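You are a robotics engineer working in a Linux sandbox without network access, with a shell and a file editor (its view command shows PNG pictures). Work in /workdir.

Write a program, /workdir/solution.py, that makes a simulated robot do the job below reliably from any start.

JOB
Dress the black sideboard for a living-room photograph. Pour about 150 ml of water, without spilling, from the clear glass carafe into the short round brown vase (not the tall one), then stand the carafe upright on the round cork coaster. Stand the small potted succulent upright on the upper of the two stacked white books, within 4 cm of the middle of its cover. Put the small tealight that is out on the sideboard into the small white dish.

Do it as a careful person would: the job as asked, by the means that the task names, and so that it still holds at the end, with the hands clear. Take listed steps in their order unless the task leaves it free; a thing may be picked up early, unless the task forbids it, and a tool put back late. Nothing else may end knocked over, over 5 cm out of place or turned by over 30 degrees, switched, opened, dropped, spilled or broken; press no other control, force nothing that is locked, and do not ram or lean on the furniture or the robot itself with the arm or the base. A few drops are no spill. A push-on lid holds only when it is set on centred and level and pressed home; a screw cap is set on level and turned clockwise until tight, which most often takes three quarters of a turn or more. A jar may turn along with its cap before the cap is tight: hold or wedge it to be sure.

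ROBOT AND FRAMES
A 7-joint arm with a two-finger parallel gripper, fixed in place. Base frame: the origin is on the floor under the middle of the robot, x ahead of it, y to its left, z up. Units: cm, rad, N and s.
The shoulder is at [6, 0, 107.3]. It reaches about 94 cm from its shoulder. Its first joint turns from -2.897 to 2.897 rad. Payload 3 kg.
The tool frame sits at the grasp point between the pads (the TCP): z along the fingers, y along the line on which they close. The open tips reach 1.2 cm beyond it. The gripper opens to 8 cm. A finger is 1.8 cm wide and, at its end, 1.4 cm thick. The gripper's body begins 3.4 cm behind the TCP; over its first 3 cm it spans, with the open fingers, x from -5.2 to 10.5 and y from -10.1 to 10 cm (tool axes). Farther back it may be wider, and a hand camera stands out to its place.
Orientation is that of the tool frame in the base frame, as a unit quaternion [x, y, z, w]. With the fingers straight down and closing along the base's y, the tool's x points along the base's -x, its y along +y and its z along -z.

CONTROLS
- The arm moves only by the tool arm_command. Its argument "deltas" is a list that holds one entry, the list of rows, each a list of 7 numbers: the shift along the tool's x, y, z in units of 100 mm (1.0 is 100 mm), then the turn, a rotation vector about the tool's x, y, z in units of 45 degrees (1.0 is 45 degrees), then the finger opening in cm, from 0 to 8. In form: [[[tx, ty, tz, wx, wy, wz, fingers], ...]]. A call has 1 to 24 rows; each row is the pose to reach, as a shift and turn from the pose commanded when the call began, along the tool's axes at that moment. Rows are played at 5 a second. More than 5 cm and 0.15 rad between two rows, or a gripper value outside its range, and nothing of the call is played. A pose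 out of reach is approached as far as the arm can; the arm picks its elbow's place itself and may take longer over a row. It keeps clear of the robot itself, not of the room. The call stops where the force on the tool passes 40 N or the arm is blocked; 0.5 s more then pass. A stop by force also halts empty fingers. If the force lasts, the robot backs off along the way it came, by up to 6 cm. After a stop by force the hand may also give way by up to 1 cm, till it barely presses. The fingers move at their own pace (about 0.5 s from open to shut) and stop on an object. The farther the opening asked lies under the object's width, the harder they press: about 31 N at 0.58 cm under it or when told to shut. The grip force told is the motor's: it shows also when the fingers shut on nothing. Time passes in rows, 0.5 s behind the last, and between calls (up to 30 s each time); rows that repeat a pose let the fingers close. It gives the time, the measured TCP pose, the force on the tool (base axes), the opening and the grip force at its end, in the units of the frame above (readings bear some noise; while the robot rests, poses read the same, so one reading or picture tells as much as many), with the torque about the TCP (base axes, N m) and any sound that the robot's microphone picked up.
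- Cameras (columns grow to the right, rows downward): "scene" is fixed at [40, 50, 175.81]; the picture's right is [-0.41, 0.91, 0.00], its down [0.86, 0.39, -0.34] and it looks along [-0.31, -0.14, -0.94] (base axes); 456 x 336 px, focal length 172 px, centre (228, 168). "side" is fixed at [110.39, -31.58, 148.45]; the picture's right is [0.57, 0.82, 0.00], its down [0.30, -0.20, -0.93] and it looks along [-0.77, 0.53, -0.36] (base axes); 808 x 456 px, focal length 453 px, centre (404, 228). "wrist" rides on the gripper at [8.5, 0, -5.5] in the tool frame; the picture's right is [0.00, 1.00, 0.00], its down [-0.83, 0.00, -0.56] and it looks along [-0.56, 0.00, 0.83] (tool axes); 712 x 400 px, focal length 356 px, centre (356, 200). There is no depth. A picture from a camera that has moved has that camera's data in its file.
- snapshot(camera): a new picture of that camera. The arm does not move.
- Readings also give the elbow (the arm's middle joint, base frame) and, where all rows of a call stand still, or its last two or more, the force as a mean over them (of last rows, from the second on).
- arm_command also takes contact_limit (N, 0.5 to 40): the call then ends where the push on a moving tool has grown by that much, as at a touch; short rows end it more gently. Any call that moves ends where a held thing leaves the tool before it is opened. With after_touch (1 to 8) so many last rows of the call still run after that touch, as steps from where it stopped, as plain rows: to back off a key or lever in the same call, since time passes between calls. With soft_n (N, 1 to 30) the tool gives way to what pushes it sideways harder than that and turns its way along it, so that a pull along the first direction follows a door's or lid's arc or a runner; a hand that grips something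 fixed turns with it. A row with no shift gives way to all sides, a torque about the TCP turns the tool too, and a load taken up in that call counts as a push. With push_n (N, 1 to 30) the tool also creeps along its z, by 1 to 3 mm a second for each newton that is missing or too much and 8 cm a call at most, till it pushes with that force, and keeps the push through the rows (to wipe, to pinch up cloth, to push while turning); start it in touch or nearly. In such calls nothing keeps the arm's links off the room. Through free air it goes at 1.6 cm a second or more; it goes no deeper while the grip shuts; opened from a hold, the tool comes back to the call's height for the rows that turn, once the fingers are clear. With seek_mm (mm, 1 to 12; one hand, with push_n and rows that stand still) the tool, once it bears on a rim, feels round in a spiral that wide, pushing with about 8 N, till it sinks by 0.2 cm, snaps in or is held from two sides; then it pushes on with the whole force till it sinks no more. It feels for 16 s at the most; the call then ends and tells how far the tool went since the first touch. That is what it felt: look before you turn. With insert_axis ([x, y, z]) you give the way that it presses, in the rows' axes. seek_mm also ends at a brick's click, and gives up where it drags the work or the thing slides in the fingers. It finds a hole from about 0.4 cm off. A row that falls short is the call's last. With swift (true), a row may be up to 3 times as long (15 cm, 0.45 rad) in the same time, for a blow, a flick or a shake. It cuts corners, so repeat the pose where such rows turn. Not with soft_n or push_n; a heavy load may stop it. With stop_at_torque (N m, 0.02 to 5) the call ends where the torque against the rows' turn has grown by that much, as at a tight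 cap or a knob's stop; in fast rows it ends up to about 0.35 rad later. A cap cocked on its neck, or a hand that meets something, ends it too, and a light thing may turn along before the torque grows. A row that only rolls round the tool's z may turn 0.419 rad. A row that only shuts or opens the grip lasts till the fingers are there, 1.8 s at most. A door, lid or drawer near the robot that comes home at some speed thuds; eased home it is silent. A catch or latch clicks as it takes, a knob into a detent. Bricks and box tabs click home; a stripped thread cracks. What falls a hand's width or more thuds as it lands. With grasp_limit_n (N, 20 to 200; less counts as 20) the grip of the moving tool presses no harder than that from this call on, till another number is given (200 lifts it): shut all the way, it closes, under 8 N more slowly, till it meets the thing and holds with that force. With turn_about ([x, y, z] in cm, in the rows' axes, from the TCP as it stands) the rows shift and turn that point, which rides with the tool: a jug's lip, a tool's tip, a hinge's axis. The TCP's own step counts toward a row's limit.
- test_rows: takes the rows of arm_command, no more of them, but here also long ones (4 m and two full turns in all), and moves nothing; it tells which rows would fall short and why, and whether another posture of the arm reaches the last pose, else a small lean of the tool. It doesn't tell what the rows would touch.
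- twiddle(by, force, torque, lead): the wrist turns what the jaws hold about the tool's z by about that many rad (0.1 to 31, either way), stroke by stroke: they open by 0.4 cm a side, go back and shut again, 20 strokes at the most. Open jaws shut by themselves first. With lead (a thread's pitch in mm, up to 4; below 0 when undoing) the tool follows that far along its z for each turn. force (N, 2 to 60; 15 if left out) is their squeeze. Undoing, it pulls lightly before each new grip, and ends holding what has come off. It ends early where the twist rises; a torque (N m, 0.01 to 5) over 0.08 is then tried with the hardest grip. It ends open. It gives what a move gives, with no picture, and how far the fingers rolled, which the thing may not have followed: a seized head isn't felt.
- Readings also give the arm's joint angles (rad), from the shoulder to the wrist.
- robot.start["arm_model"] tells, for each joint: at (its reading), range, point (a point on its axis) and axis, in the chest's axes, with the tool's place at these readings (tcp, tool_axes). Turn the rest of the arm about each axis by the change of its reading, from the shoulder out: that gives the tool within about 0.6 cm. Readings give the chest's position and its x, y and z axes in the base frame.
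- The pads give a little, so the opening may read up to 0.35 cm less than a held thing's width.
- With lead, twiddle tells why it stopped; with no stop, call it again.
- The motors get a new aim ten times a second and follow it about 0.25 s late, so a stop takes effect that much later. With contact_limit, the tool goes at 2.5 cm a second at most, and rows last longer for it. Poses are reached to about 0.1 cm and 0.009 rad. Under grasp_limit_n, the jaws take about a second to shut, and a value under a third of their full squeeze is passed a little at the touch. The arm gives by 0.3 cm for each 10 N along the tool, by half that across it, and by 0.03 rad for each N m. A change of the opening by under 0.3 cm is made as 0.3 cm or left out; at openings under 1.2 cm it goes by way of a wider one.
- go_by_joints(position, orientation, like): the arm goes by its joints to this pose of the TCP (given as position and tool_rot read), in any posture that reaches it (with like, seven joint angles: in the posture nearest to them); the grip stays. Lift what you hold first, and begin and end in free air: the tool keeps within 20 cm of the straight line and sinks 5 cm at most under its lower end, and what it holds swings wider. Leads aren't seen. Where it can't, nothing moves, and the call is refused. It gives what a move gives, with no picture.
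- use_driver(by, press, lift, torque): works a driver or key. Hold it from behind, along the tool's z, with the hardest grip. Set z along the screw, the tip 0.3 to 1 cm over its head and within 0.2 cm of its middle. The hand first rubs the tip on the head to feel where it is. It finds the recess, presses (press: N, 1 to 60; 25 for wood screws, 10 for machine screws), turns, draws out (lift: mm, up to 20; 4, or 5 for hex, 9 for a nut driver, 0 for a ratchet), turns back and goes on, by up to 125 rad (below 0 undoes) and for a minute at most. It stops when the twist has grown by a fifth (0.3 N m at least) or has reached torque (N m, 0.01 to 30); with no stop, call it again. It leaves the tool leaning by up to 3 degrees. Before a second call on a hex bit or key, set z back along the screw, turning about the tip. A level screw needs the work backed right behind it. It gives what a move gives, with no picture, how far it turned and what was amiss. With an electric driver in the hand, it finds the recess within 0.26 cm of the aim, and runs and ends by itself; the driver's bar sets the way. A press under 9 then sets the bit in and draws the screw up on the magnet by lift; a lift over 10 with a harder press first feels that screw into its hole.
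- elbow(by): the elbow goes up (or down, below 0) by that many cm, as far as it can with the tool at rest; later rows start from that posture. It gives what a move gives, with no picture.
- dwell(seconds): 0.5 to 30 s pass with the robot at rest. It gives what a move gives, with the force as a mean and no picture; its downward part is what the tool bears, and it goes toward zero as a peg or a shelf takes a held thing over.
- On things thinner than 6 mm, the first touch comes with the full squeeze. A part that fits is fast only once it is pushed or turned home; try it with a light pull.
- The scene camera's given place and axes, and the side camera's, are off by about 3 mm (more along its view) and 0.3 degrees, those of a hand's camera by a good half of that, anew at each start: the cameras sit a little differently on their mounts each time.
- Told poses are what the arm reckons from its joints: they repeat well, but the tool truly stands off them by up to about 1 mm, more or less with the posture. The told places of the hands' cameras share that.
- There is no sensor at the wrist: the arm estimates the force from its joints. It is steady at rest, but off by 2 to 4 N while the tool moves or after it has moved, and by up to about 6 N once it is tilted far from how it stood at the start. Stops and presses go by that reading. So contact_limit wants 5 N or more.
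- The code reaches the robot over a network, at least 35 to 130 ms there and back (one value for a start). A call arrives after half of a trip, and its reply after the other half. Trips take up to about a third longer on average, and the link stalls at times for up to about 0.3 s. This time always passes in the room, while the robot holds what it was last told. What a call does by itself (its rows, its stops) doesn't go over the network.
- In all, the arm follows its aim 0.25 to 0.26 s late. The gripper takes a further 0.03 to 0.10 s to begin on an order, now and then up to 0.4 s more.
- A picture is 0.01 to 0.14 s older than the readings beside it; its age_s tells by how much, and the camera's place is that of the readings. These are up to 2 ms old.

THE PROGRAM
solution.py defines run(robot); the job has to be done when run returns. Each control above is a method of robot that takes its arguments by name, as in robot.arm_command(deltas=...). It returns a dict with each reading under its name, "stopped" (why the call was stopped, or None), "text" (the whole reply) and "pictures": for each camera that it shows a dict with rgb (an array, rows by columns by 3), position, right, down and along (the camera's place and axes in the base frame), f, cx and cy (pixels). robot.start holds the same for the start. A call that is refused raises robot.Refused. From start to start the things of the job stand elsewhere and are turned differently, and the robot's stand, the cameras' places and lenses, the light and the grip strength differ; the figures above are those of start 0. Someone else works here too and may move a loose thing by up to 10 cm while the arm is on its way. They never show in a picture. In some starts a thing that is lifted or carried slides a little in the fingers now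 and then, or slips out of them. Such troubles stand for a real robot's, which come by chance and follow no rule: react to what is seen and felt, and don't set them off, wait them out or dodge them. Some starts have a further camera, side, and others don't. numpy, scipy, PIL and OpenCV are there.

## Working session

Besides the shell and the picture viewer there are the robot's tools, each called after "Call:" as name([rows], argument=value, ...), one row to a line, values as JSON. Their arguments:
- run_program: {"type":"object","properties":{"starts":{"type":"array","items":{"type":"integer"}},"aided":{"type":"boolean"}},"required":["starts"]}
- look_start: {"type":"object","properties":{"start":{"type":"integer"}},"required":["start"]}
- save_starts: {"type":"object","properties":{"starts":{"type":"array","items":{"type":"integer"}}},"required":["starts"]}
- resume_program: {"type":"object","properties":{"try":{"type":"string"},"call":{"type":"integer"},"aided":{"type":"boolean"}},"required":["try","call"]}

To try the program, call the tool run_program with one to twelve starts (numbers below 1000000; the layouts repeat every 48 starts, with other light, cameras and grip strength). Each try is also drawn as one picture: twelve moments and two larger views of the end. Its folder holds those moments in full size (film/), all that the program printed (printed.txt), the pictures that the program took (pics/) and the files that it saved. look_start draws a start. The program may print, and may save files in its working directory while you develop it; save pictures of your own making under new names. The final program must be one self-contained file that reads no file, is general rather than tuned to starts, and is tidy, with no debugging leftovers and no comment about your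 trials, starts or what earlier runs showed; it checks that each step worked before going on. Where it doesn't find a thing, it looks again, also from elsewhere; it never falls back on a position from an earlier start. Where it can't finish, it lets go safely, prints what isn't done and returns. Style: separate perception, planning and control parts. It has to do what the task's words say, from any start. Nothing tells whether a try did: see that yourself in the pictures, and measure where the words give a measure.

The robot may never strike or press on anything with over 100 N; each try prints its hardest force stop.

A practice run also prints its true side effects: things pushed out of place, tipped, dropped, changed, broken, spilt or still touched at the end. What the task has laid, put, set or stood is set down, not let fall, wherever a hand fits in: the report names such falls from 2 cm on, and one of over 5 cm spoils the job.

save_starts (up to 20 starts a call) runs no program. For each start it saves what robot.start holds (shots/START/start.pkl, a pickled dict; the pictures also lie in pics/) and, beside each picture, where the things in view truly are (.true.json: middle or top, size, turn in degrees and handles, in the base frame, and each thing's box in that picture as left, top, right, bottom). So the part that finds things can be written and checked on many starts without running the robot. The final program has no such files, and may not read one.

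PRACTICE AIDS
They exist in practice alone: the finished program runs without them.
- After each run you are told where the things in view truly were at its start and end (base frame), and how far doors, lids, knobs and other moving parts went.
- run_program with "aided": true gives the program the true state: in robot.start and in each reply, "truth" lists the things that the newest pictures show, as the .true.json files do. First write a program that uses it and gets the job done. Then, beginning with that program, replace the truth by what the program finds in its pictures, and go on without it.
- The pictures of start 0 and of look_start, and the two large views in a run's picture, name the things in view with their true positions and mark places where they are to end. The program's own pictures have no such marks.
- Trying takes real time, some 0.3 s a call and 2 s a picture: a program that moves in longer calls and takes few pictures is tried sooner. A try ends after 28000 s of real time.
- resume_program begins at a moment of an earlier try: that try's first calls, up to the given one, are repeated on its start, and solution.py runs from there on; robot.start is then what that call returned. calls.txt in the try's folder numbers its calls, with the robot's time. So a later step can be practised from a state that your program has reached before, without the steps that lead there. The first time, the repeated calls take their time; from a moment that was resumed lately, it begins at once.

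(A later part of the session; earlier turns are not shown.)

```bash
cd /workdir && cat src/b_perc.py
```

```text
# ======================================================================================
# Perception
# ======================================================================================

# Ranges of log brightness, log red/green and log green/blue, relative to the sideboard's top.
COLOURS = {
    "white": [(1.05, 2.6), (-0.15, -0.01), (-0.02, 0.17)],
    "cream": [(0.95, 2.2), (-0.09, 0.02), (0.21, 0.40)],
    "leaf": [(-0.5, 1.3), (-0.60, -0.24), (0.12, 0.40)],
    "cork": [(0.55, 1.5), (0.11, 0.30), (0.34, 0.70)],
    "brown": [(-0.1, 0.8), (0.01, 0.16), (0.20, 0.60)],
    "dark brown": [(-0.9, 0.4), (0.01, 0.30), (0.06, 0.20)],
    "glass": [(0.45, 0.95), (-0.10, 0.00), (0.04, 0.15)],
}
COLOUR_SOFTNESS = (0.15, 0.03, 0.035)
# The left finger in the wrist picture, fully open: its outline and the border of its dark pad.
FINGER_OUTLINE = np.array([(30, 400), (112, 340), (148, 289), (222, 291), (230, 335), (214, 400)], float)
PAD_BORDERS = (((171.0, 302.0), (146.0, 348.0)), ((151.0, 353.0), (169.5, 388.0)))
PAD_DEPTH = 8.5


class View:
    """One picture with its camera."""

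    def __init__(self, picture, shift=np.zeros(3), opening=None):
        self.rgb = np.asarray(picture["rgb"])
        self.axes = np.array([picture["right"], picture["down"], picture["along"]], float)
        self.eye = np.asarray(picture["position"], float) + shift @ self.axes
        self.f = picture["f"]
        self.centre = np.array([picture["cx"], picture["cy"]], float) - 0.5
        self.on_wrist = opening is not None
        self.free = np.ones(self.rgb.shape[:2], np.uint8)
        self.reference = np.log(np.array([50.5, 45.8, 48.8], np.float32))
        if self.on_wrist:
            left = FINGER_OUTLINE + [(OPEN - opening) / 2 * self.f / PAD_DEPTH, 0]
            for outline in (left, left * [-1, 1] + [2 * self.centre[0], 0]):
                cv2.fillPoly(self.free, [np.int32(outline - shift[:2] * self.f / PAD_DEPTH)], 0)

    def project(self, points):
        local = (points - self.eye) @ self.axes.T
        depth = local[..., 2]
        pixels = self.centre + self.f * local[..., :2] / np.maximum(depth, 0.5)[..., None]
        return pixels, depth

    def cover(self, points):
        """Leave out the part of the picture that a convex body hides."""
        pixels, depth = self.project(points)
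        if (depth > 0.5).sum() > 2:
            cv2.fillConvexPoly(self.free, cv2.convexHull(np.int32(pixels[depth > 0.5])), 0)

    def cover_balls(self, centres, radii):
        for pixel, depth, radius in zip(*self.project(centres), radii):
            if depth > radius:
                stretch = np.hypot(1, np.linalg.norm(pixel - self.centre) / self.f)
                cv2.circle(self.free, np.int32(pixel).tolist(), int(stretch * self.f * radius / depth), 0, -1)

    def lookup(self, points, hidden_from=None):
        """Row, column and visibility of points; `hidden_from` is a depth map of what stands in the way."""
        pixels, depth = self.project(points)
        height, width = self.free.shape
        col, row = np.moveaxis(np.rint(pixels).astype(int), -1, 0)
        seen = (depth > 1) & (col > 1) & (col < width - 2) & (row > 1) & (row < height - 2)
        col, row = col.clip(0, width - 1), row.clip(0, height - 1)
        seen &= self.free[row, col] > 0
        if hidden_from is not None:
            seen &= depth < hidden_from[row, col]
        return row, col, seen

    def depth_map(self, things):
        depths = np.full(self.free.shape, np.inf, np.float32)
        slabs = []
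        for thing in things:
            loops = thing.loops
            for lower, upper in zip(loops, loops[1:]):
                pixels, depth = self.project(np.vstack([lower, upper]))
                if depth.min() > 1:
                    slabs.append((np.percentile(depth, 25), cv2.convexHull(np.int32(pixels))))
        for depth, hull in sorted(slabs, key=lambda slab: -slab[0]):
            cv2.fillConvexPoly(depths, hull, float(depth))
        return cv2.erode(depths, np.ones((3, 3), np.uint8))

    @cached_property
    def log(self):
        return np.log(cv2.GaussianBlur(self.rgb.astype(np.float32), (0, 0), 0.8) + 6)

    def balance(self, board):
        """Take the sideboard's top as the reference for brightness and colour cast."""
        row, col, seen = self.lookup(board.place(grid(*(BOARD_HALF - 1.5), 0.7)))
        samples = self.log[row[seen], col[seen]]
        if len(samples) > 100:
            level = samples.mean(1)
            bare = level < np.percentile(level, 15) + 0.45
            if np.median(level[bare]) < np.log(100):
                self.reference = np.median(samples[bare], 0)

    def membership(self, colour):
        red, green, blue = cv2.split(self.log - self.reference)
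        result = np.ones(red.shape, np.float32)
        features = ((red + green + blue) / 3, red - green, green - blue)
        for value, (low, high), soft in zip(features, COLOURS[colour], COLOUR_SOFTNESS):
            result *= np.clip(1 + np.minimum(value - low, high - value) / soft, 0, 1)
        return result

    @cached_property
    def gradient_products(self):
        image = cv2.GaussianBlur(np.sqrt(self.rgb.astype(np.float32) + 6), (0, 0), 0.9)
        gx, gy = (cv2.Sobel(image, -1, *order, scale=1 / 8) for order in ((1, 0), (0, 1)))
        return [product.mean(2) for product in (gx * gx, gx * gy, gy * gy)]

    def edge_strength(self, pixels, normals, half_at=0.15):
        """From 0 to 1: how clearly edges run through the pixels, across the given normals."""
        at = [pixels[..., 1], pixels[..., 0]]
        xx, xy, yy = (map_coordinates(product, at, order=1, mode="nearest") for product in self.gradient_products)
        nx, ny = normals[..., 0], normals[..., 1]
        across = np.maximum(xx * nx * nx + 2 * xy * nx * ny + yy * ny * ny, 0)
        contrast = np.maximum(np.sqrt(across) - 1.5 * np.sqrt(np.maximum(xx + yy - across, 0)), 0)
        return contrast / (contrast + half_at)

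    def outline(self, loops, rim, spacing=0.7):
        """Points on the visible outline of a stack of loops, with their normals in the picture."""
        def along(polygon):
            closed = np.vstack([polygon, polygon[:1]])
            run = np.r_[0, np.cumsum(np.linalg.norm(np.diff(closed, axis=0), axis=1))]
            at = np.linspace(0, run[-1], max(32, int(run[-1] / spacing)), endpoint=False) + 0.1
            points, ahead = (np.column_stack([np.interp(s, run, c) for c in closed.T]) for s in (at, at + 0.02))
            tangents = unit(self.project(ahead)[0] - self.project(points)[0] + 1e-9)
            return points, tangents[:, ::-1] * [1, -1]

        hulls = []
        for lower, upper in zip(loops, loops[1:]):
            corners = np.vstack([lower, upper])
            pixels = np.float32(self.project(corners)[0])
            order = cv2.convexHull(pixels, returnPoints=False)[:, 0]
            hulls.append((corners[order], pixels[order]))
        top_middle = loops[-1].mean(0)
        top_normal = unit(top_middle - loops[0].mean(0))
        parts = [along(loops[-1])] if rim else []
        for corners, own in hulls:
            points, normals = along(corners)
            beside = self.project(points)[0] + 0.3 * normals
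            keep = (top_middle - points) @ top_normal > 0.01 if rim else np.ones(len(points), bool)
            for _, other in hulls:
                if other is not own:
                    keep &= [cv2.pointPolygonTest(other, pixel, False) < 0 for pixel in beside.tolist()]
            parts.append((points[keep], normals[keep]))
        return tuple(np.vstack(part) for part in zip(*parts))


def wrist_camera_shift(picture):
    """How far the wrist camera sits off its told place (right, down, along), judged by the open fingers."""
    grey = cv2.GaussianBlur(np.asarray(picture["rgb"], np.float32).mean(2), (0, 0), 1.0)
    offsets = grid(26, 26, 0.5)[:, :2]
    found = []
    for image in (grey, grey[:, ::-1]):
        score = np.ones(len(offsets))
        for start, end in PAD_BORDERS:
            x, y = np.moveaxis(np.linspace(start, end, 20) - 0.5 + offsets[:, None], -1, 0)
            light, dark = (map_coordinates(image, [y, x + d], order=1) for d in (-1.5, 1.5))
            score *= np.maximum((light - dark).mean(1), 0)
        if score.max() < 50:
            return np.zeros(3)
        found.append(offsets[score.argmax()])
    (left_u, left_v), (right_u, right_v) = found
    spread = picture["cx"] - np.mean(PAD_BORDERS, axis=(0, 1))[0]
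    return -PAD_DEPTH / 2 * np.array([(left_u - right_u) / picture["f"], (left_v + right_v) / picture["f"],
                                      (left_u + right_u) / spread])


def find_board(views):
    """Fit the dark top of the sideboard, whose back and ends stand out against wall and floor."""
    reach = 170
    cells = grid(reach, reach, 1.0) + TOP * UP
    total, count = np.zeros(len(cells)), np.zeros(len(cells))
    for view in views:
        level = view.log.mean(2)
        row, col, seen = view.lookup(cells)
        darkness = np.clip((np.percentile(level, 85) - level[row, col] - 0.85) / 0.25, -1, 1)
        total += seen * darkness
        count += seen
    dark = (total / (count + 0.3)).reshape(2 * reach + 1, -1)
    border = rectangle(*BOARD_HALF, 0, 30)
    border = border[border[:, 1] > 1 - BOARD_HALF[1]]
    outward = np.sign(border) * (np.abs(border) > np.r_[BOARD_HALF - 0.01, 1])
    area = grid(*(BOARD_HALF - 2), 6.0)

    def darkness_at(points, shifts, yaw):
        x, y, _ = np.moveaxis((points + shifts[:, None]) @ turn(UP * yaw).T, -1, 0)
        return map_coordinates(dark, [y + reach, x + reach], order=1).mean(1)

    def best(yaws, shifts_for, band):
        results = []
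        for yaw in yaws:
            shifts = shifts_for(yaw)
            score = (darkness_at(area, shifts, yaw) + darkness_at(border - band * outward, shifts, yaw)
                     - darkness_at(border + band * outward, shifts, yaw))
            results.append((score.max(), yaw, turn(UP * yaw) @ shifts[score.argmax()]))
        return max(results, key=lambda result: result[0])

    score, yaw, middle = best(np.radians(np.arange(-180, 180, 4)), lambda _: grid(60, 27, 3.0) + [0, 60, 0], 4.0)
    for span, step, band in ((4, 1.0, 2.0), (1, 0.25, 0.8)):
        score, yaw, middle = best(yaw + np.radians(np.arange(-span, span + step, step)),
                                  lambda a: grid(1.5 * span, span, step) + middle @ turn(UP * a), band)
    return Board(middle + TOP * UP, yaw) if score > 0.7 else None


class Finder:
    """Looks for one kind of thing in some views: by colour first, then by its outline."""

    def __init__(self, name, views, others):
        self.name, self.shape, self.views = name, SHAPES[name], views
        self.others = [thing for thing in others if thing.name != name]
        self.hidden = [view.depth_map([t for t in self.others if t.shape.height > 4]) for view in views]
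        self.colour = [view.membership(self.shape.colour) for view in views]

    def colour_score(self, feet, yaw):
        means = []
        for spots in (self.shape.inside, self.shape.outside):
            points = feet[:, None] + spots @ turn(UP * yaw).T
            total, count = 0.0, 0.15
            for view, colour, hidden in zip(self.views, self.colour, self.hidden):
                row, col, seen = view.lookup(points, hidden)
                total = total + (colour[row, col] * seen).mean(1)
                count = count + seen.mean(1)
            means.append(total / count)
        return means[0] - 0.8 * means[1]

    def edge_score(self, thing, shifts, wrist_only):
        total, count = np.zeros(len(shifts)), 0.15
        for view, hidden in zip(self.views, self.hidden):
            if (view.on_wrist or not wrist_only) and view.lookup(np.vstack(thing.loops))[2].any():
                points, normals = view.outline(thing.loops, self.shape.rim)
                moved = points + shifts[:, None]
                seen = view.lookup(moved, hidden)[2]
                total += (view.edge_strength(view.project(moved)[0], normals) * seen).mean(1)
                count = count + seen.mean(1)
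        return total / count

    def refine(self, thing, span, step, wrist_only=False):
        shifts = grid(span, span, step)
        turns = [0.0] if self.shape.bulk is None else np.linspace(-0.05, 0.05, 7) * span
        fits = []
        for change in turns:
            turned = replace(thing, yaw=thing.yaw + change)
            score = self.edge_score(turned, shifts, wrist_only)
            fits.append(replace(turned, foot=thing.foot + shifts[score.argmax()], quality=score.max()))
        return max(fits, key=lambda fit: fit.quality)

    def search(self, feet, yaws=(0.0,)):
        """The best fit with its foot at or near one of `feet`, or None."""
        for other in self.others:
            if other.foot[2] + other.shape.height > feet[0, 2] + 1.5:
                clear = other.distance(feet + 2 * UP) > 0.5 * self.shape.radius
                feet = feet[clear] if clear.any() else feet
        scores = np.array([self.colour_score(feet, yaw) for yaw in yaws])
        score, best_yaw = scores.max(0), np.asarray(yaws)[scores.argmax(0)]
        floor = max(0.1, 0.5 * score.max())
        span = min(3.0, 0.55 * self.shape.radius)
        fits = []
        while len(fits) < 4 and score.max() > floor:
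            peak = score.argmax()
            fit = self.refine(Thing(self.name, feet[peak], best_yaw[peak]), span, 0.25 if len(yaws) == 1 else 0.4)
            fits.append((fit.quality + 0.5 * self.colour_score(fit.foot[None], fit.yaw)[0], fit))
            score[np.linalg.norm(feet - feet[peak], axis=1) < 1.5 * span] = 0
        if not fits:
            return None
        rough = max(fits, key=lambda pair: pair[0])[1]
        fine = self.refine(self.refine(rough, 0.7, 0.14, True), 0.15, 0.03, True)
        fit = fine if fine.quality > 0.7 * rough.quality else rough
        self.debug = fit, self.colour_score(fit.foot[None], fit.yaw)[0], sorted(round(f[0], 2) for f in fits)
        return fit if fit.quality > 0.2 and self.colour_score(fit.foot[None], fit.yaw)[0] > 0.1 else None


def find_anywhere(name, views, board, others):
    shape = SHAPES[name]
    step = 2.0 if shape.bulk else min(1.5, 0.4 * shape.radius)
    feet = board.place(grid(*(BOARD_HALF - 0.5 * shape.radius), step))
    yaws = board.yaw + np.radians(np.arange(-90, 90, 10)) if shape.bulk else (0.0,)
    return Finder(name, views, others).search(feet, yaws)


def find_near(thing, views, others, radius):
    step = 1.5 if thing.shape.bulk else min(1.0, 0.3 * thing.shape.radius)
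    yaws = thing.yaw + np.radians(np.arange(-30, 31, 10)) if thing.shape.bulk else (0.0,)
    return Finder(thing.name, views, others).search(thing.foot + grid(radius, radius, step), yaws)
```

```bash
cd /workdir && cat dev/kin0.py dev/mot0.py util.py tp.py mont.py; cat solution.py
```

```text
import numpy as np, time, pickle
from scipy.spatial.transform import Rotation as Rot

UP = np.array([0., 0., 1.])
def unit(v):
    v = np.asarray(v, float)
    return v / np.linalg.norm(v)
def turn(axis, angle):
    return Rot.from_rotvec(unit(axis) * angle).as_matrix()
def heading(a):
    return np.array([np.cos(a), np.sin(a), 0.])
def tool_frame(yaw, pitch, roll=0.):
    """Fingers along `yaw`, pitched down by `pitch`, camera on top at roll 0."""
    z = heading(yaw) * np.cos(pitch) - UP * np.sin(pitch)
    x = heading(yaw) * np.sin(pitch) + UP * np.cos(pitch)
    return np.column_stack([x, np.cross(z, x), z]) @ turn(UP, roll)

class Kin:
    def __init__(self, start):
        m = start['arm_model']
        chest = np.array(start['chest position'], float)
        self.q0 = np.array(m['at'])
        self.axes = np.array([unit(a) for a in m['axis']])
        self.points = np.array(m['point']) + chest
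        self.lo, self.hi = np.array(m['range']).T
        self.tcp = np.array(m['tcp']) + chest
        self.R0 = Rot.from_matrix(np.array(m['tool_axes']).T).as_matrix()
        self.K = np.array([np.cross(np.eye(3), a) for a in self.axes])
    def chain(self, q):
        q = np.atleast_2d(q) - self.q0
        n = len(q)
        R = np.tile(np.eye(3), (n, 1, 1)); t = np.zeros((n, 3))
        P = np.empty((n, 7, 3)); A = np.empty((n, 7, 3))
        for j in range(7):
            P[:, j] = R @ self.points[j] + t
            A[:, j] = R @ self.axes[j]
            K = self.K[j]
            R = R @ (np.eye(3) + np.sin(q[:, j])[:, None, None] * K + (1 - np.cos(q[:, j]))[:, None, None] * (K @ K))
            t = P[:, j] - R @ self.points[j]
        return R @ self.tcp + t, R @ self.R0, P, A
    def solve(self, p, R, seeds, iters=60, margin=0.03):
        q = np.array(np.atleast_2d(seeds), float)
        for it in range(iters):
            pos, rot, P, A = self.chain(q)
            e = np.concatenate([(p - pos) / 30., Rot.from_matrix(R @ rot.transpose(0, 2, 1)).as_rotvec()], 1)
            err = np.linalg.norm(e, axis=1)
            if err.max() < 5e-4: break
            J = np.concatenate([np.cross(A, pos[:, None] - P) / 30., A], 2).transpose(0, 2, 1)
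            for _ in range(2):
                dq = (J.transpose(0, 2, 1) @ np.linalg.solve(J @ J.transpose(0, 2, 1) + (1e-4 + 0.02 * np.minimum(err, 1) ** 2)[:, None, None] * np.eye(6), e[..., None]))[..., 0]
                stuck = ((q <= self.lo + margin) & (dq < 0)) | ((q >= self.hi - margin) & (dq > 0))
                if not stuck.any(): break
                J = J * ~stuck[:, None, :]
            dq *= np.minimum(1, 0.5 / (np.abs(dq).max(1, keepdims=True) + 1e-9))
            q = np.clip(q + dq, self.lo + margin, self.hi - margin)
        return q, err < 3e-3

np.set_printoptions(precision=2,suppress=True,linewidth=200)
class Arm:
    def __init__(self, robot):
        self.robot = robot; self.last = robot.start; self.truth = {}
        self.note(robot.start)
        self.cp, self.cR = self.p.copy(), self.R.copy()
        self.grip = 8. if robot.start['grip_force'] < 1 else 0.
    def note(self, r):
        if 'position' in r:
            self.last = r
            self.p = np.array(r['position']); self.R = Rot.from_quat(r['tool_rot']).as_matrix(); self.q = np.array(r['joint angles'])
        t = r.get('truth')
        if t:
            for x in (t['things'] if isinstance(t, dict) else t): self.truth[x['name']] = x
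        return r
    def show(self, tag=''):
        r = self.last
        print(tag, 't', r['time_s'], 'p', self.p, 'F', r['force'], 'M', r['moment'], 'w', r['width'], r['grip_force'], 'q', self.q, (r['stopped'] or '')[:60])
    def play(self, poses, **kw):
        for i in range(0, len(poses), 24):
            part = poses[i:i + 24]
            rows = [[*(self.cR.T @ (p - self.cp) / 10), *(Rot.from_matrix(self.cR.T @ R).as_rotvec() / (np.pi / 4)), self.grip] for p, R in part]
            r = self.note(self.robot.arm_command(deltas=[[[float(v) for v in x] for x in rows]], **kw))
            if r['stopped']:
                self.cp, self.cR = self.p.copy(), self.R.copy(); return r
            self.cp, self.cR = part[-1]
        return r
    def line(self, p, R=None, step=3., rstep=0.12, hold=0, **kw):
        p = np.array(p, float); R = self.cR if R is None else R
        w = Rot.from_matrix(self.cR.T @ R).as_rotvec()
        n = int(max(1, np.ceil(np.linalg.norm(p - self.cp) / step), np.ceil(np.linalg.norm(w) / rstep)))
        return self.play([(self.cp + (p - self.cp) * s, self.cR @ Rot.from_rotvec(w * s).as_matrix()) for s in list(np.arange(1, n + 1) / n) + [1.] * hold], **kw)
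    def fingers(self, w, **kw):
        self.grip = w
        return self.play([(self.cp, self.cR)] * 4, **kw)
    def joints(self, p, R, like=None):
        kw = {} if like is None else dict(like=[float(v) for v in like])
        r = self.note(self.robot.go_by_joints(position=[float(v) for v in p], orientation=Rot.from_matrix(R).as_quat().tolist(), **kw))
        self.cp, self.cR = (self.p.copy(), self.R.copy()) if r['stopped'] else (np.array(p, float), R)
        return r
    def snap(self, cam='wrist'):
        return self.note(self.robot.snapshot(camera=cam))
import pickle,json,numpy as np,cv2,os,glob
from mont import montage
def load(i):
    d=pickle.load(open(f'shots/{i}/start.pkl','rb'))
    T={}
    for c in d['pictures']:
        for x in json.load(open(f'shots/{i}/pics/000_{c}.true.json'))['things']:
            T[x['name']]=x
    return d,T
def proj(p,X):
    X=np.asarray(X,float)-p['position']
    z=X@np.asarray(p['along'])
    return np.stack([p['cx']+p['f']*(X@np.asarray(p['right']))/z,p['cy']+p['f']*(X@np.asarray(p['down']))/z],-1)
def elev(p,c,z0,W,H,s=30,grid=True):
    c=np.array([c[0],c[1],z0]);v=c-p['position'];v[2]=0;v/=np.linalg.norm(v);r=np.array([v[1],-v[0],0])
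    u,h=np.meshgrid(np.arange(-W*s,W*s)/s,np.arange(H*s,-3*s,-1)/s)
    X=c+u[...,None]*r+h[...,None]*np.array([0,0,1.])
    q=proj(p,X).astype(np.float32)-0.5
    im=cv2.remap(np.ascontiguousarray(p['rgb'][...,::-1]),q[...,0],q[...,1],cv2.INTER_CUBIC)
    if grid:
        for a in range(-W,W):
            for b in range(-2,H):
                cv2.circle(im,(int((a+W)*s),int((H-b)*s)),1 if (a%5 or b%5) else 3,(0,0,255),-1)
    return im
def ortho(p,z,x0,x1,y0,y1,s=4):
    # picture: up = +x, left = +y
    Y,X=np.meshgrid(np.arange(y1*s,y0*s,-1)/s,np.arange(x1*s,x0*s,-1)/s)
    P=np.stack([X,Y,np.full_like(X,z)],-1)
    q=proj(p,P).astype(np.float32)-0.5
    q[(P-p['position'])@p['along']<1]=-9
    return cv2.remap(np.ascontiguousarray(p['rgb'][...,::-1]),q[...,0],q[...,1],cv2.INTER_CUBIC)
def pic(f):
    p=json.load(open(f[:-4]+'.json'))
    for k in ('position','right','down','along'): p[k]=np.array(p[k])
    p['rgb']=cv2.imread(f)[...,::-1].copy()
    return p
def circ(c,r,n=90):
    a=np.linspace(0,2*np.pi,n,endpoint=False)
    return np.asarray(c,float)+r*np.stack([np.cos(a),np.sin(a),0*a],1)
def zoom(p,box,s,curves=(),gain=1,cols=((0,0,255),(0,255,0),(255,128,0),(0,255,255),(255,0,255))):
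    x0,y0,x1,y1=box
    im=cv2.resize(np.ascontiguousarray(p['rgb'][y0:y1,x0:x1,::-1]),None,fx=s,fy=s,interpolation=cv2.INTER_CUBIC)
    im=np.clip(im*float(gain),0,255).astype(np.uint8)
    for k,c in enumerate(curves):
        for u,v in proj(p,c):
            if np.isfinite(u) and abs(u)<1e4 and abs(v)<1e4: cv2.circle(im,(int((u-x0)*s),int((v-y0)*s)),1,cols[k%len(cols)],-1)
    return im
def ray(p,u,v):
    d=p['along']+p['right']*(u-p['cx'])/p['f']+p['down']*(v-p['cy'])/p['f'];return d/np.linalg.norm(d)
def tri(obs):
    A=np.zeros((3,3));b=np.zeros(3)
    for p,u,v in obs:
        d=ray(p,u,v);M=np.eye(3)-np.outer(d,d);A+=M;b+=M@p['position']
    return np.linalg.solve(A,b)
def dataset():
    out=[]
    for i in range(36):
        d,T=load(i);out.append((i,[dict(p,cam=c) for c,p in d['pictures'].items()],T))
    for r in sorted(glob.glob('runs/009_*')):
        T=pickle.load(open(r+'/truth.pkl','rb'))[0][-1]
        out.append((int(r.split('start')[1]),[dict(pic(f),cam=f[:-4].split('_')[-1]) for f in sorted(glob.glob(r+'/pics/*.png'))],T))
    return out
import sys,time
from util import *
exec(open('src/a_head.py').read()+open('src/b_perc.py').read())
np.set_printoptions(precision=1,suppress=True,linewidth=220)
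N={'books':'travel guide','vase':'round vase','dish':'trinket dish'}
W={}
for i,P,T in dataset():
    if not eval(sys.argv[1]): continue
    t0=time.time()
    sh=wrist_camera_shift([p for p in P if p['cam']=='wrist'][0])
    V=[View(p,sh,8.) if p['cam']=='wrist' else View(p) for p in P if p['cam']!='side' or i<36]
    b=find_board(V)
    if b is None: print(i,'NO BOARD');continue
    for v in V: v.balance(b)
    F={};s=''
    for n in SHAPES:
        t=find_anywhere(n,V,b,list(F.values()))
        if t is None: s+=f' {n[:4]} NONE';continue
        F[n]=t;tr=T.get(N.get(n,n))
        s+=f' {n[:4]} '+(f"{np.linalg.norm(t.foot[:2]-tr['centre'][:2]):.2f}" if tr and n not in('radio','tall vase') else str(b.local(t.foot)[:2].round().astype(int)))+f'/{t.quality*100:.0f}'
    print(i,f'{np.degrees(b.yaw):.1f}',b.local(np.array([6,0,0]))[:2],s,f'{time.time()-t0:.0f}s')
    W[i]=((b.middle,b.yaw),{n:(t.foot,t.yaw) for n,t in F.items()})
if len(sys.argv)>2: pickle.dump(W,open(sys.argv[2],'wb'))
import sys,cv2,numpy as np
def montage(ims,cols,out,scale=1):
    h=max(i.shape[0] for i in ims);w=max(i.shape[1] for i in ims)
    rows=(len(ims)+cols-1)//cols
    M=np.zeros((rows*h,cols*w,3),np.uint8)
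    for k,i in enumerate(ims):
        M[k//cols*h:k//cols*h+i.shape[0],k%cols*w:k%cols*w+i.shape[1]]=i
    if scale!=1: M=cv2.resize(M,None,fx=scale,fy=scale,interpolation=cv2.INTER_AREA if scale<1 else cv2.INTER_CUBIC)
    cv2.imwrite(out,M)
if __name__=='__main__':
    montage([cv2.imread(f) for f in sys.argv[4:]],int(sys.argv[2]),sys.argv[1],float(sys.argv[3]))
import numpy as np, time, pickle
from scipy.spatial.transform import Rotation as Rot

UP = np.array([0., 0., 1.])
def unit(v):
    v = np.asarray(v, float)
    return v / np.linalg.norm(v)
def turn(axis, angle):
    return Rot.from_rotvec(unit(axis) * angle).as_matrix()
def heading(a):
    return np.array([np.cos(a), np.sin(a), 0.])
def tool_frame(yaw, pitch, roll=0.):
    """Fingers along `yaw`, pitched down by `pitch`, camera on top at roll 0."""
    z = heading(yaw) * np.cos(pitch) - UP * np.sin(pitch)
    x = heading(yaw) * np.sin(pitch) + UP * np.cos(pitch)
    return np.column_stack([x, np.cross(z, x), z]) @ turn(UP, roll)

class Kin:
    def __init__(self, start):
        m = start['arm_model']
        chest = np.array(start['chest position'], float)
        self.q0 = np.array(m['at'])
        self.axes = np.array([unit(a) for a in m['axis']])
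        self.points = np.array(m['point']) + chest
        self.lo, self.hi = np.array(m['range']).T
        self.tcp = np.array(m['tcp']) + chest
        self.R0 = Rot.from_matrix(np.array(m['tool_axes']).T).as_matrix()
        self.K = np.array([np.cross(np.eye(3), a) for a in self.axes])
    def chain(self, q):
        q = np.atleast_2d(q) - self.q0
        n = len(q)
        R = np.tile(np.eye(3), (n, 1, 1)); t = np.zeros((n, 3))
        P = np.empty((n, 7, 3)); A = np.empty((n, 7, 3))
        for j in range(7):
            P[:, j] = R @ self.points[j] + t
            A[:, j] = R @ self.axes[j]
            K = self.K[j]
            R = R @ (np.eye(3) + np.sin(q[:, j])[:, None, None] * K + (1 - np.cos(q[:, j]))[:, None, None] * (K @ K))
            t = P[:, j] - R @ self.points[j]
        return R @ self.tcp + t, R @ self.R0, P, A
    def solve(self, p, R, seeds, iters=60, margin=0.03):
        q = np.array(np.atleast_2d(seeds), float)
        for it in range(iters):
            pos, rot, P, A = self.chain(q)
            e = np.concatenate([(p - pos) / 30., Rot.from_matrix(R @ rot.transpose(0, 2, 1)).as_rotvec()], 1)
            err = np.linalg.norm(e, axis=1)
            if err.max() < 5e-4: break
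            J = np.concatenate([np.cross(A, pos[:, None] - P) / 30., A], 2).transpose(0, 2, 1)
            for _ in range(2):
                dq = (J.transpose(0, 2, 1) @ np.linalg.solve(J @ J.transpose(0, 2, 1) + (1e-4 + 0.02 * np.minimum(err, 1) ** 2)[:, None, None] * np.eye(6), e[..., None]))[..., 0]
                stuck = ((q <= self.lo + margin) & (dq < 0)) | ((q >= self.hi - margin) & (dq > 0))
                if not stuck.any(): break
                J = J * ~stuck[:, None, :]
            dq *= np.minimum(1, 0.5 / (np.abs(dq).max(1, keepdims=True) + 1e-9))
            q = np.clip(q + dq, self.lo + margin, self.hi - margin)
        return q, err < 3e-3

np.set_printoptions(precision=2,suppress=True,linewidth=200)
class Arm:
    def __init__(self, robot):
        self.robot = robot; self.last = robot.start; self.truth = {}
        self.note(robot.start)
        self.cp, self.cR = self.p.copy(), self.R.copy()
        self.grip = 8. if robot.start['grip_force'] < 1 else 0.
    def note(self, r):
        if 'position' in r:
            self.last = r
            self.p = np.array(r['position']); self.R = Rot.from_quat(r['tool_rot']).as_matrix(); self.q = np.array(r['joint angles'])
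        t = r.get('truth')
        if t:
            for x in (t['things'] if isinstance(t, dict) else t): self.truth[x['name']] = x
        return r
    def show(self, tag=''):
        r = self.last
        print(tag, 't', r['time_s'], 'p', self.p, 'F', r['force'], 'M', r['moment'], 'w', r['width'], r['grip_force'], 'q', self.q, (r['stopped'] or '')[:60])
    def play(self, poses, **kw):
        for i in range(0, len(poses), 24):
            part = poses[i:i + 24]
            rows = [[*(self.cR.T @ (p - self.cp) / 10), *(Rot.from_matrix(self.cR.T @ R).as_rotvec() / (np.pi / 4)), self.grip] for p, R in part]
            r = self.note(self.robot.arm_command(deltas=[[[float(v) for v in x] for x in rows]], **kw))
            if r['stopped']:
                self.cp, self.cR = self.p.copy(), self.R.copy(); return r
            self.cp, self.cR = part[-1]
        return r
    def line(self, p, R=None, step=3., rstep=0.12, hold=0, **kw):
        p = np.array(p, float); R = self.cR if R is None else R
        w = Rot.from_matrix(self.cR.T @ R).as_rotvec()
        n = int(max(1, np.ceil(np.linalg.norm(p - self.cp) / step), np.ceil(np.linalg.norm(w) / rstep)))
        return self.play([(self.cp + (p - self.cp) * s, self.cR @ Rot.from_rotvec(w * s).as_matrix()) for s in list(np.arange(1, n + 1) / n) + [1.] * hold], **kw)
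    def fingers(self, w, **kw):
        self.grip = w
        return self.play([(self.cp, self.cR)] * 4, **kw)
    def joints(self, p, R, like=None):
        kw = {} if like is None else dict(like=[float(v) for v in like])
        r = self.note(self.robot.go_by_joints(position=[float(v) for v in p], orientation=Rot.from_matrix(R).as_quat().tolist(), **kw))
        self.cp, self.cR = (self.p.copy(), self.R.copy()) if r['stopped'] else (np.array(p, float), R)
        return r
    def snap(self, cam='wrist'):
        return self.note(self.robot.snapshot(camera=cam))

def run(robot):
    a = Arm(robot); k = Kin(robot.start); sh = np.array([6., 0, 0]); T = []
    def snap():
        a.snap(); T.append(dict(a.truth))
    def view(eye, target):
        d = unit(target - eye); yaw = np.arctan2(*(eye - sh)[1::-1]) if d[2] < -0.98 else np.arctan2(d[1], d[0])
        R = tool_frame(yaw, np.arctan2(-d[2], d @ heading(yaw)) + np.radians(34), np.pi)
        return eye - R @ [8.5, 0, -5.5], R
    Q = []
    def go(p, R):
        q0 = a.q; a.line(p, R, step=4.5, rstep=0.14, hold=1); Q.append((q0, p, R, a.q, a.last['stopped'])); snap()
    s = np.array(a.truth['succulent']['centre'])
    go(*view(s + [0, 0, 33], s))
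    for b in np.radians([-35, 10, 50, 90]):
        go(sh + 30 * heading(b) + [0, 0, 148], tool_frame(b, np.pi / 2, np.pi))
    v = np.array(a.truth['round vase']['centre']); b = np.arctan2(v[1], v[0] - 6)
    for db in (0.25, -0.2):
        go(*view(sh + 48 * heading(b + db) + [0, 0, 144], v))
    pickle.dump((T, Q), open('truth.pkl', 'wb'))
```

View /workdir/start0/pics/000_side.png

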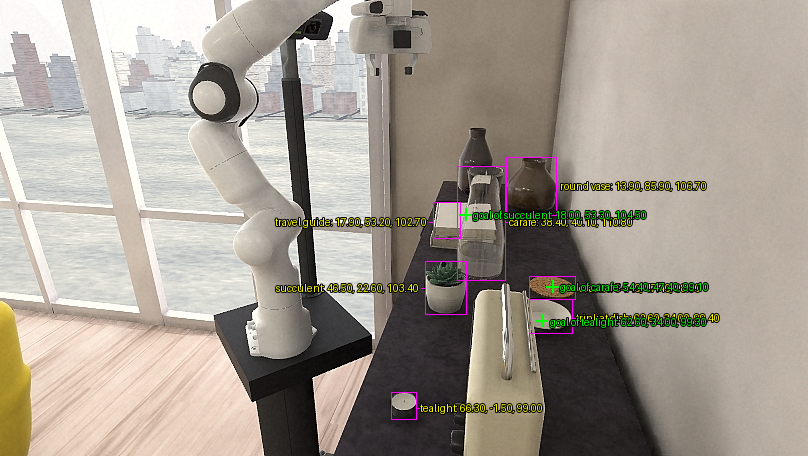

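```bash
cd /workdir && cat dev/e1.py dev/e2.py; cat runs/008_start73/printed.txt | head -80; ls runs/008_start73/pics; cat shots/0/pics/000_scene.true.json | head -c 2500
```

```text
def run(robot):
    a = Arm(robot); k = Kin(robot.start); log = []
    def S(cam='wrist', n='carafe'):
        if cam: a.snap(cam)
        t = a.truth[n]; print('   ', t['centre'], t['yaw'], t['tilt'])
        return np.array([*t['centre'][:2], 98.2])
    def W(tag, n, s=0.5):
        for i in range(n):
            r = a.note(robot.dwell(seconds=s)); log.append((tag, s, r['time_s'], r['mean force'], r['force'], r['moment'], r['tool_rot']))
    c = S(None, 'carafe'); v = S(None, 'round vase'); t0 = time.time()
    R = tool_frame(np.radians(70), 0); p = c + [0, 0, 20] - 0.4 * R[:, 2]
    pre = p - 22 * R[:, 2] + [0, 0, 10]
    q, ok = k.solve(pre, R, [[-0.6, -0.5, 0.06, 2.6, 1.57, 1.7, 0.95]])
    r = a.joints(pre, R, q[0])
    a.line(p - 22 * R[:, 2], hold=1); S()
    a.line(p - 6 * R[:, 2], hold=1); S()
    a.line(p, step=0.5, contact_limit=6); a.show('at')
    a.fingers(0.); a.show('shut'); S()
    a.line(p + [0, 0, 12], step=1.5)
    yaw = np.radians(70); left = heading(yaw + np.pi / 2)
    lip = np.array([5.2, -4.1, 0.5])
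    def pose(deg):
        R = tool_frame(yaw, 0, -np.radians(deg)); u = max(0, 1 - deg / 70)
        return v + [0, 0, 20.1 + 17 * u] - left * (1.5 + 8 * u) - R @ lip, R
    a.line(*pose(0), step=2.5)
    a.play([pose(d) for d in range(0, 77, 4)]); W(76, 3); print('real', time.time() - t0, a.last['time_s'])
    d0 = 76
    for d, n in ((87, 20), (92, 16)):
        a.play([pose(x) for x in np.linspace(d0, d, 5)[1:]]); d0 = d; log.append((d, 0, a.last['time_s'], None, a.last['force'], a.last['moment'], a.last['tool_rot']))
        S(); W(d, n); S(); print('real', time.time() - t0, a.last['time_s'])
    a.play([pose(d) for d in range(88, -1, -4)])
    a.line(p + [0, 0, 12], R, step=2.5); a.line(p + [0, 0, 1.5], R, step=1.5, hold=1); a.line(p - [0, 0, 1], step=0.2, contact_limit=6); a.show('down'); S()
    a.fingers(8.); a.show('open'); S()
    for b in (1, 2, 4, 22):
        a.line(p - b * R[:, 2], step=1 if b < 5 else 3); a.show(f'back {b}'); S()
    pickle.dump(log, open('flow.pkl', 'wb'))

def run(robot):
    a = Arm(robot); k = Kin(robot.start); sh = np.array([6., 0, 0]); T = []
    def snap():
        a.snap(); T.append(dict(a.truth))
    def view(eye, target):
        d = unit(target - eye); yaw = np.arctan2(*(eye - sh)[1::-1]) if d[2] < -0.98 else np.arctan2(d[1], d[0])
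        R = tool_frame(yaw, np.arctan2(-d[2], d @ heading(yaw)) + np.radians(34), np.pi)
        return eye - R @ [8.5, 0, -5.5], R
    Q = []
    def go(p, R):
        q0 = a.q; a.line(p, R, step=4.5, rstep=0.14, hold=1); Q.append((q0, p, R, a.q, a.last['stopped'])); snap()
    s = np.array(a.truth['succulent']['centre'])
    go(*view(s + [0, 0, 33], s))
    for b in np.radians([-35, 10, 50, 90]):
        go(sh + 30 * heading(b) + [0, 0, 148], tool_frame(b, np.pi / 2, np.pi))
    v = np.array(a.truth['round vase']['centre']); b = np.arctan2(v[1], v[0] - 6)
    for db in (0.25, -0.2):
        go(*view(sh + 48 * heading(b + db) + [0, 0, 144], v))
    pickle.dump((T, Q), open('truth.pkl', 'wb'))
    [43.1, 0.0, 110.8] 169.0 0
    [46.6, 54.5, 106.7] -176.0 0
    [43.1, 0.0, 110.8] 169.0 0
    [43.1, 0.0, 110.8] 169.0 0
at t 9.1 p [ 42.96  -0.36 118.18] F [-0.4, 3.5, -3.2] M [0.11, -0.04, -0.1] w 7.99 0.0 q [-0.56 -0.47 -0.07  2.67  1.38  1.77  0.93] 
shut t 10.6 p [ 42.93  -0.34 118.2 ] F [-2.2, 4.1, -3.7] M [0.19, 0.01, -0.14] w 7.03 26.9 q [-0.56 -0.47 -0.07  2.67  1.38  1.77  0.93] 
    [43.1, 0.0, 110.8] 169.0 0
real 38.824676275253296 25.3
    [60.4, 50.4, 121.4] -127.0 85
    [60.4, 50.5, 121.4] -128.0 85
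real 162.95708465576172 48.5
    [60.1, 50.5, 122.6] -105.0 90
    [60.1, 50.5, 122.6] -104.0 90
real 558.6134941577911 66.7
down t 82.0 p [ 43.06  -0.28 118.5 ] F [-0.8, 6.0, -7.5] M [0.12, 0.1, -0.16] w 7.0 26.5 q [-0.57 -0.47 -0.06  2.66  1.39  1.78  0.94] stopped in row 9: the force on the tool changed by as much a
    [43.2, 0.4, 111.0] 172.0 3
open t 83.6 p [ 43.    -0.35 118.49] F [-0.8, 5.6, -2.9] M [0.21, 0.16, -0.22] w 7.99 0.0 q [-0.57 -0.47 -0.07  2.66  1.38  1.78  0.94] 
    [43.2, 1.1, 110.8] 172.0 0
back 1 t 84.6 p [ 42.55  -1.41 118.17] F [0.5, 5.1, -1.9] M [0.15, 0.03, -0.07] w 7.99 0.1 q [-0.58 -0.46 -0.09  2.65  1.36  1.8   0.93] 
    [43.2, 1.1, 110.8] 172.0 0
back 2 t 85.6 p [ 42.26  -2.34 118.15] F [1.3, 5.5, -2.7] M [0.17, 0.12, -0.08] w 7.99 0.0 q [-0.59 -0.45 -0.1   2.64  1.33  1.82  0.92] 
    [43.2, 1.1, 110.8] 172.0 0
back 4 t 86.8 p [ 41.56  -4.21 118.15] F [-0.8, 3.4, -3.4] M [0.2, 0.11, -0.25] w 7.99 0.1 q [-0.61 -0.42 -0.14  2.62  1.29  1.85  0.92] 
    [43.2, 1.1, 110.8] 172.0 0
back 22 t 88.9 p [ 35.27 -21.1  118.19] F [-1.0, 5.3, -4.0] M [0.15, 0.11, -0.27] w 7.99 0.0 q [-0.74 -0.09 -0.42  2.27  1.01  2.19  0.8 ] 
    [43.2, 1.1, 110.8] 172.0 0
000_scene.json
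000_scene.png
000_side.json
000_side.png
000_wrist.json
000_wrist.png
003_wrist.json
003_wrist.png
006_wrist.json
006_wrist.png
009_wrist.json
009_wrist.png
020_wrist.json
020_wrist.png
045_wrist.json
045_wrist.png
047_wrist.json
047_wrist.png
067_wrist.json
067_wrist.png
074_wrist.json
074_wrist.png
077_wrist.json
077_wrist.png
079_wrist.json
079_wrist.png
081_wrist.json
081_wrist.png
083_wrist.json
083_wrist.png
086_wrist.json
086_wrist.png
{"time_s": 0.0, "things": [{"name": "carafe", "centre": [38.4, 40.1, 110.8], "size": [11.0, 11.0, 25.2], "yaw": -100.0, "tilt": 0, "foot_top_z": [98.2, 123.4], "box": [185, 198, 221, 231]}, {"name": "round vase", "centre": [13.9, 85.9, 106.7], "size": [16.0, 15.6, 17.1], "yaw": -103.0, "tilt": 0, "foot_top_z": [98.2, 115.3], "box": [310, 188, 363, 229]}, {"name": "coaster", "centre": [54.4, 47.4, 98.5], "size": [10.0, 10.0, 0.6], "yaw": 114.0, "tilt": 0, "foot_top_z": [98.2, 98.8], "box": [194, 249, 219, 278]}, {"name": "succulent", "centre": [46.5, 22.6, 103.4], "size": [8.4, 8.4, 10.5], "yaw": 59.0, "tilt": 0, "foot_top_z": [98.2, 108.7], "box": [147, 206, 172, 228]}, {"name": "travel guide", "centre": [17.9, 53.2, 102.7], "size": [22.0, 17.3, 3.0], "yaw": -41.0, "tilt": 0, "foot_top_z": [101.2, 104.2], "box": [224, 158, 286, 215]}, {"name": "tealight", "centre": [66.3, -1.5, 99.0], "size": [3.8, 3.8, 1.7], "yaw": 45.0, "tilt": 0, "foot_top_z": [98.2, 99.9], "box": [82, 233, 95, 243]}, {"name": "trinket dish", "centre": [62.6, 34.0, 99.4], "size": [11.0, 11.0, 2.4], "yaw": -136.0, "tilt": 0, "foot_top_z": [98.2, 100.6], "box": [151, 254, 180, 286]}]}
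```

```bash
cd /workdir && R=runs/008_start73/pics; python3 mont.py v/a.jpg 2 1 $R/003_wrist.png $R/006_wrist.png $R/009_wrist.png $R/020_wrist.png $R/074_wrist.png $R/086_wrist.png
```

```text
(no output)
```

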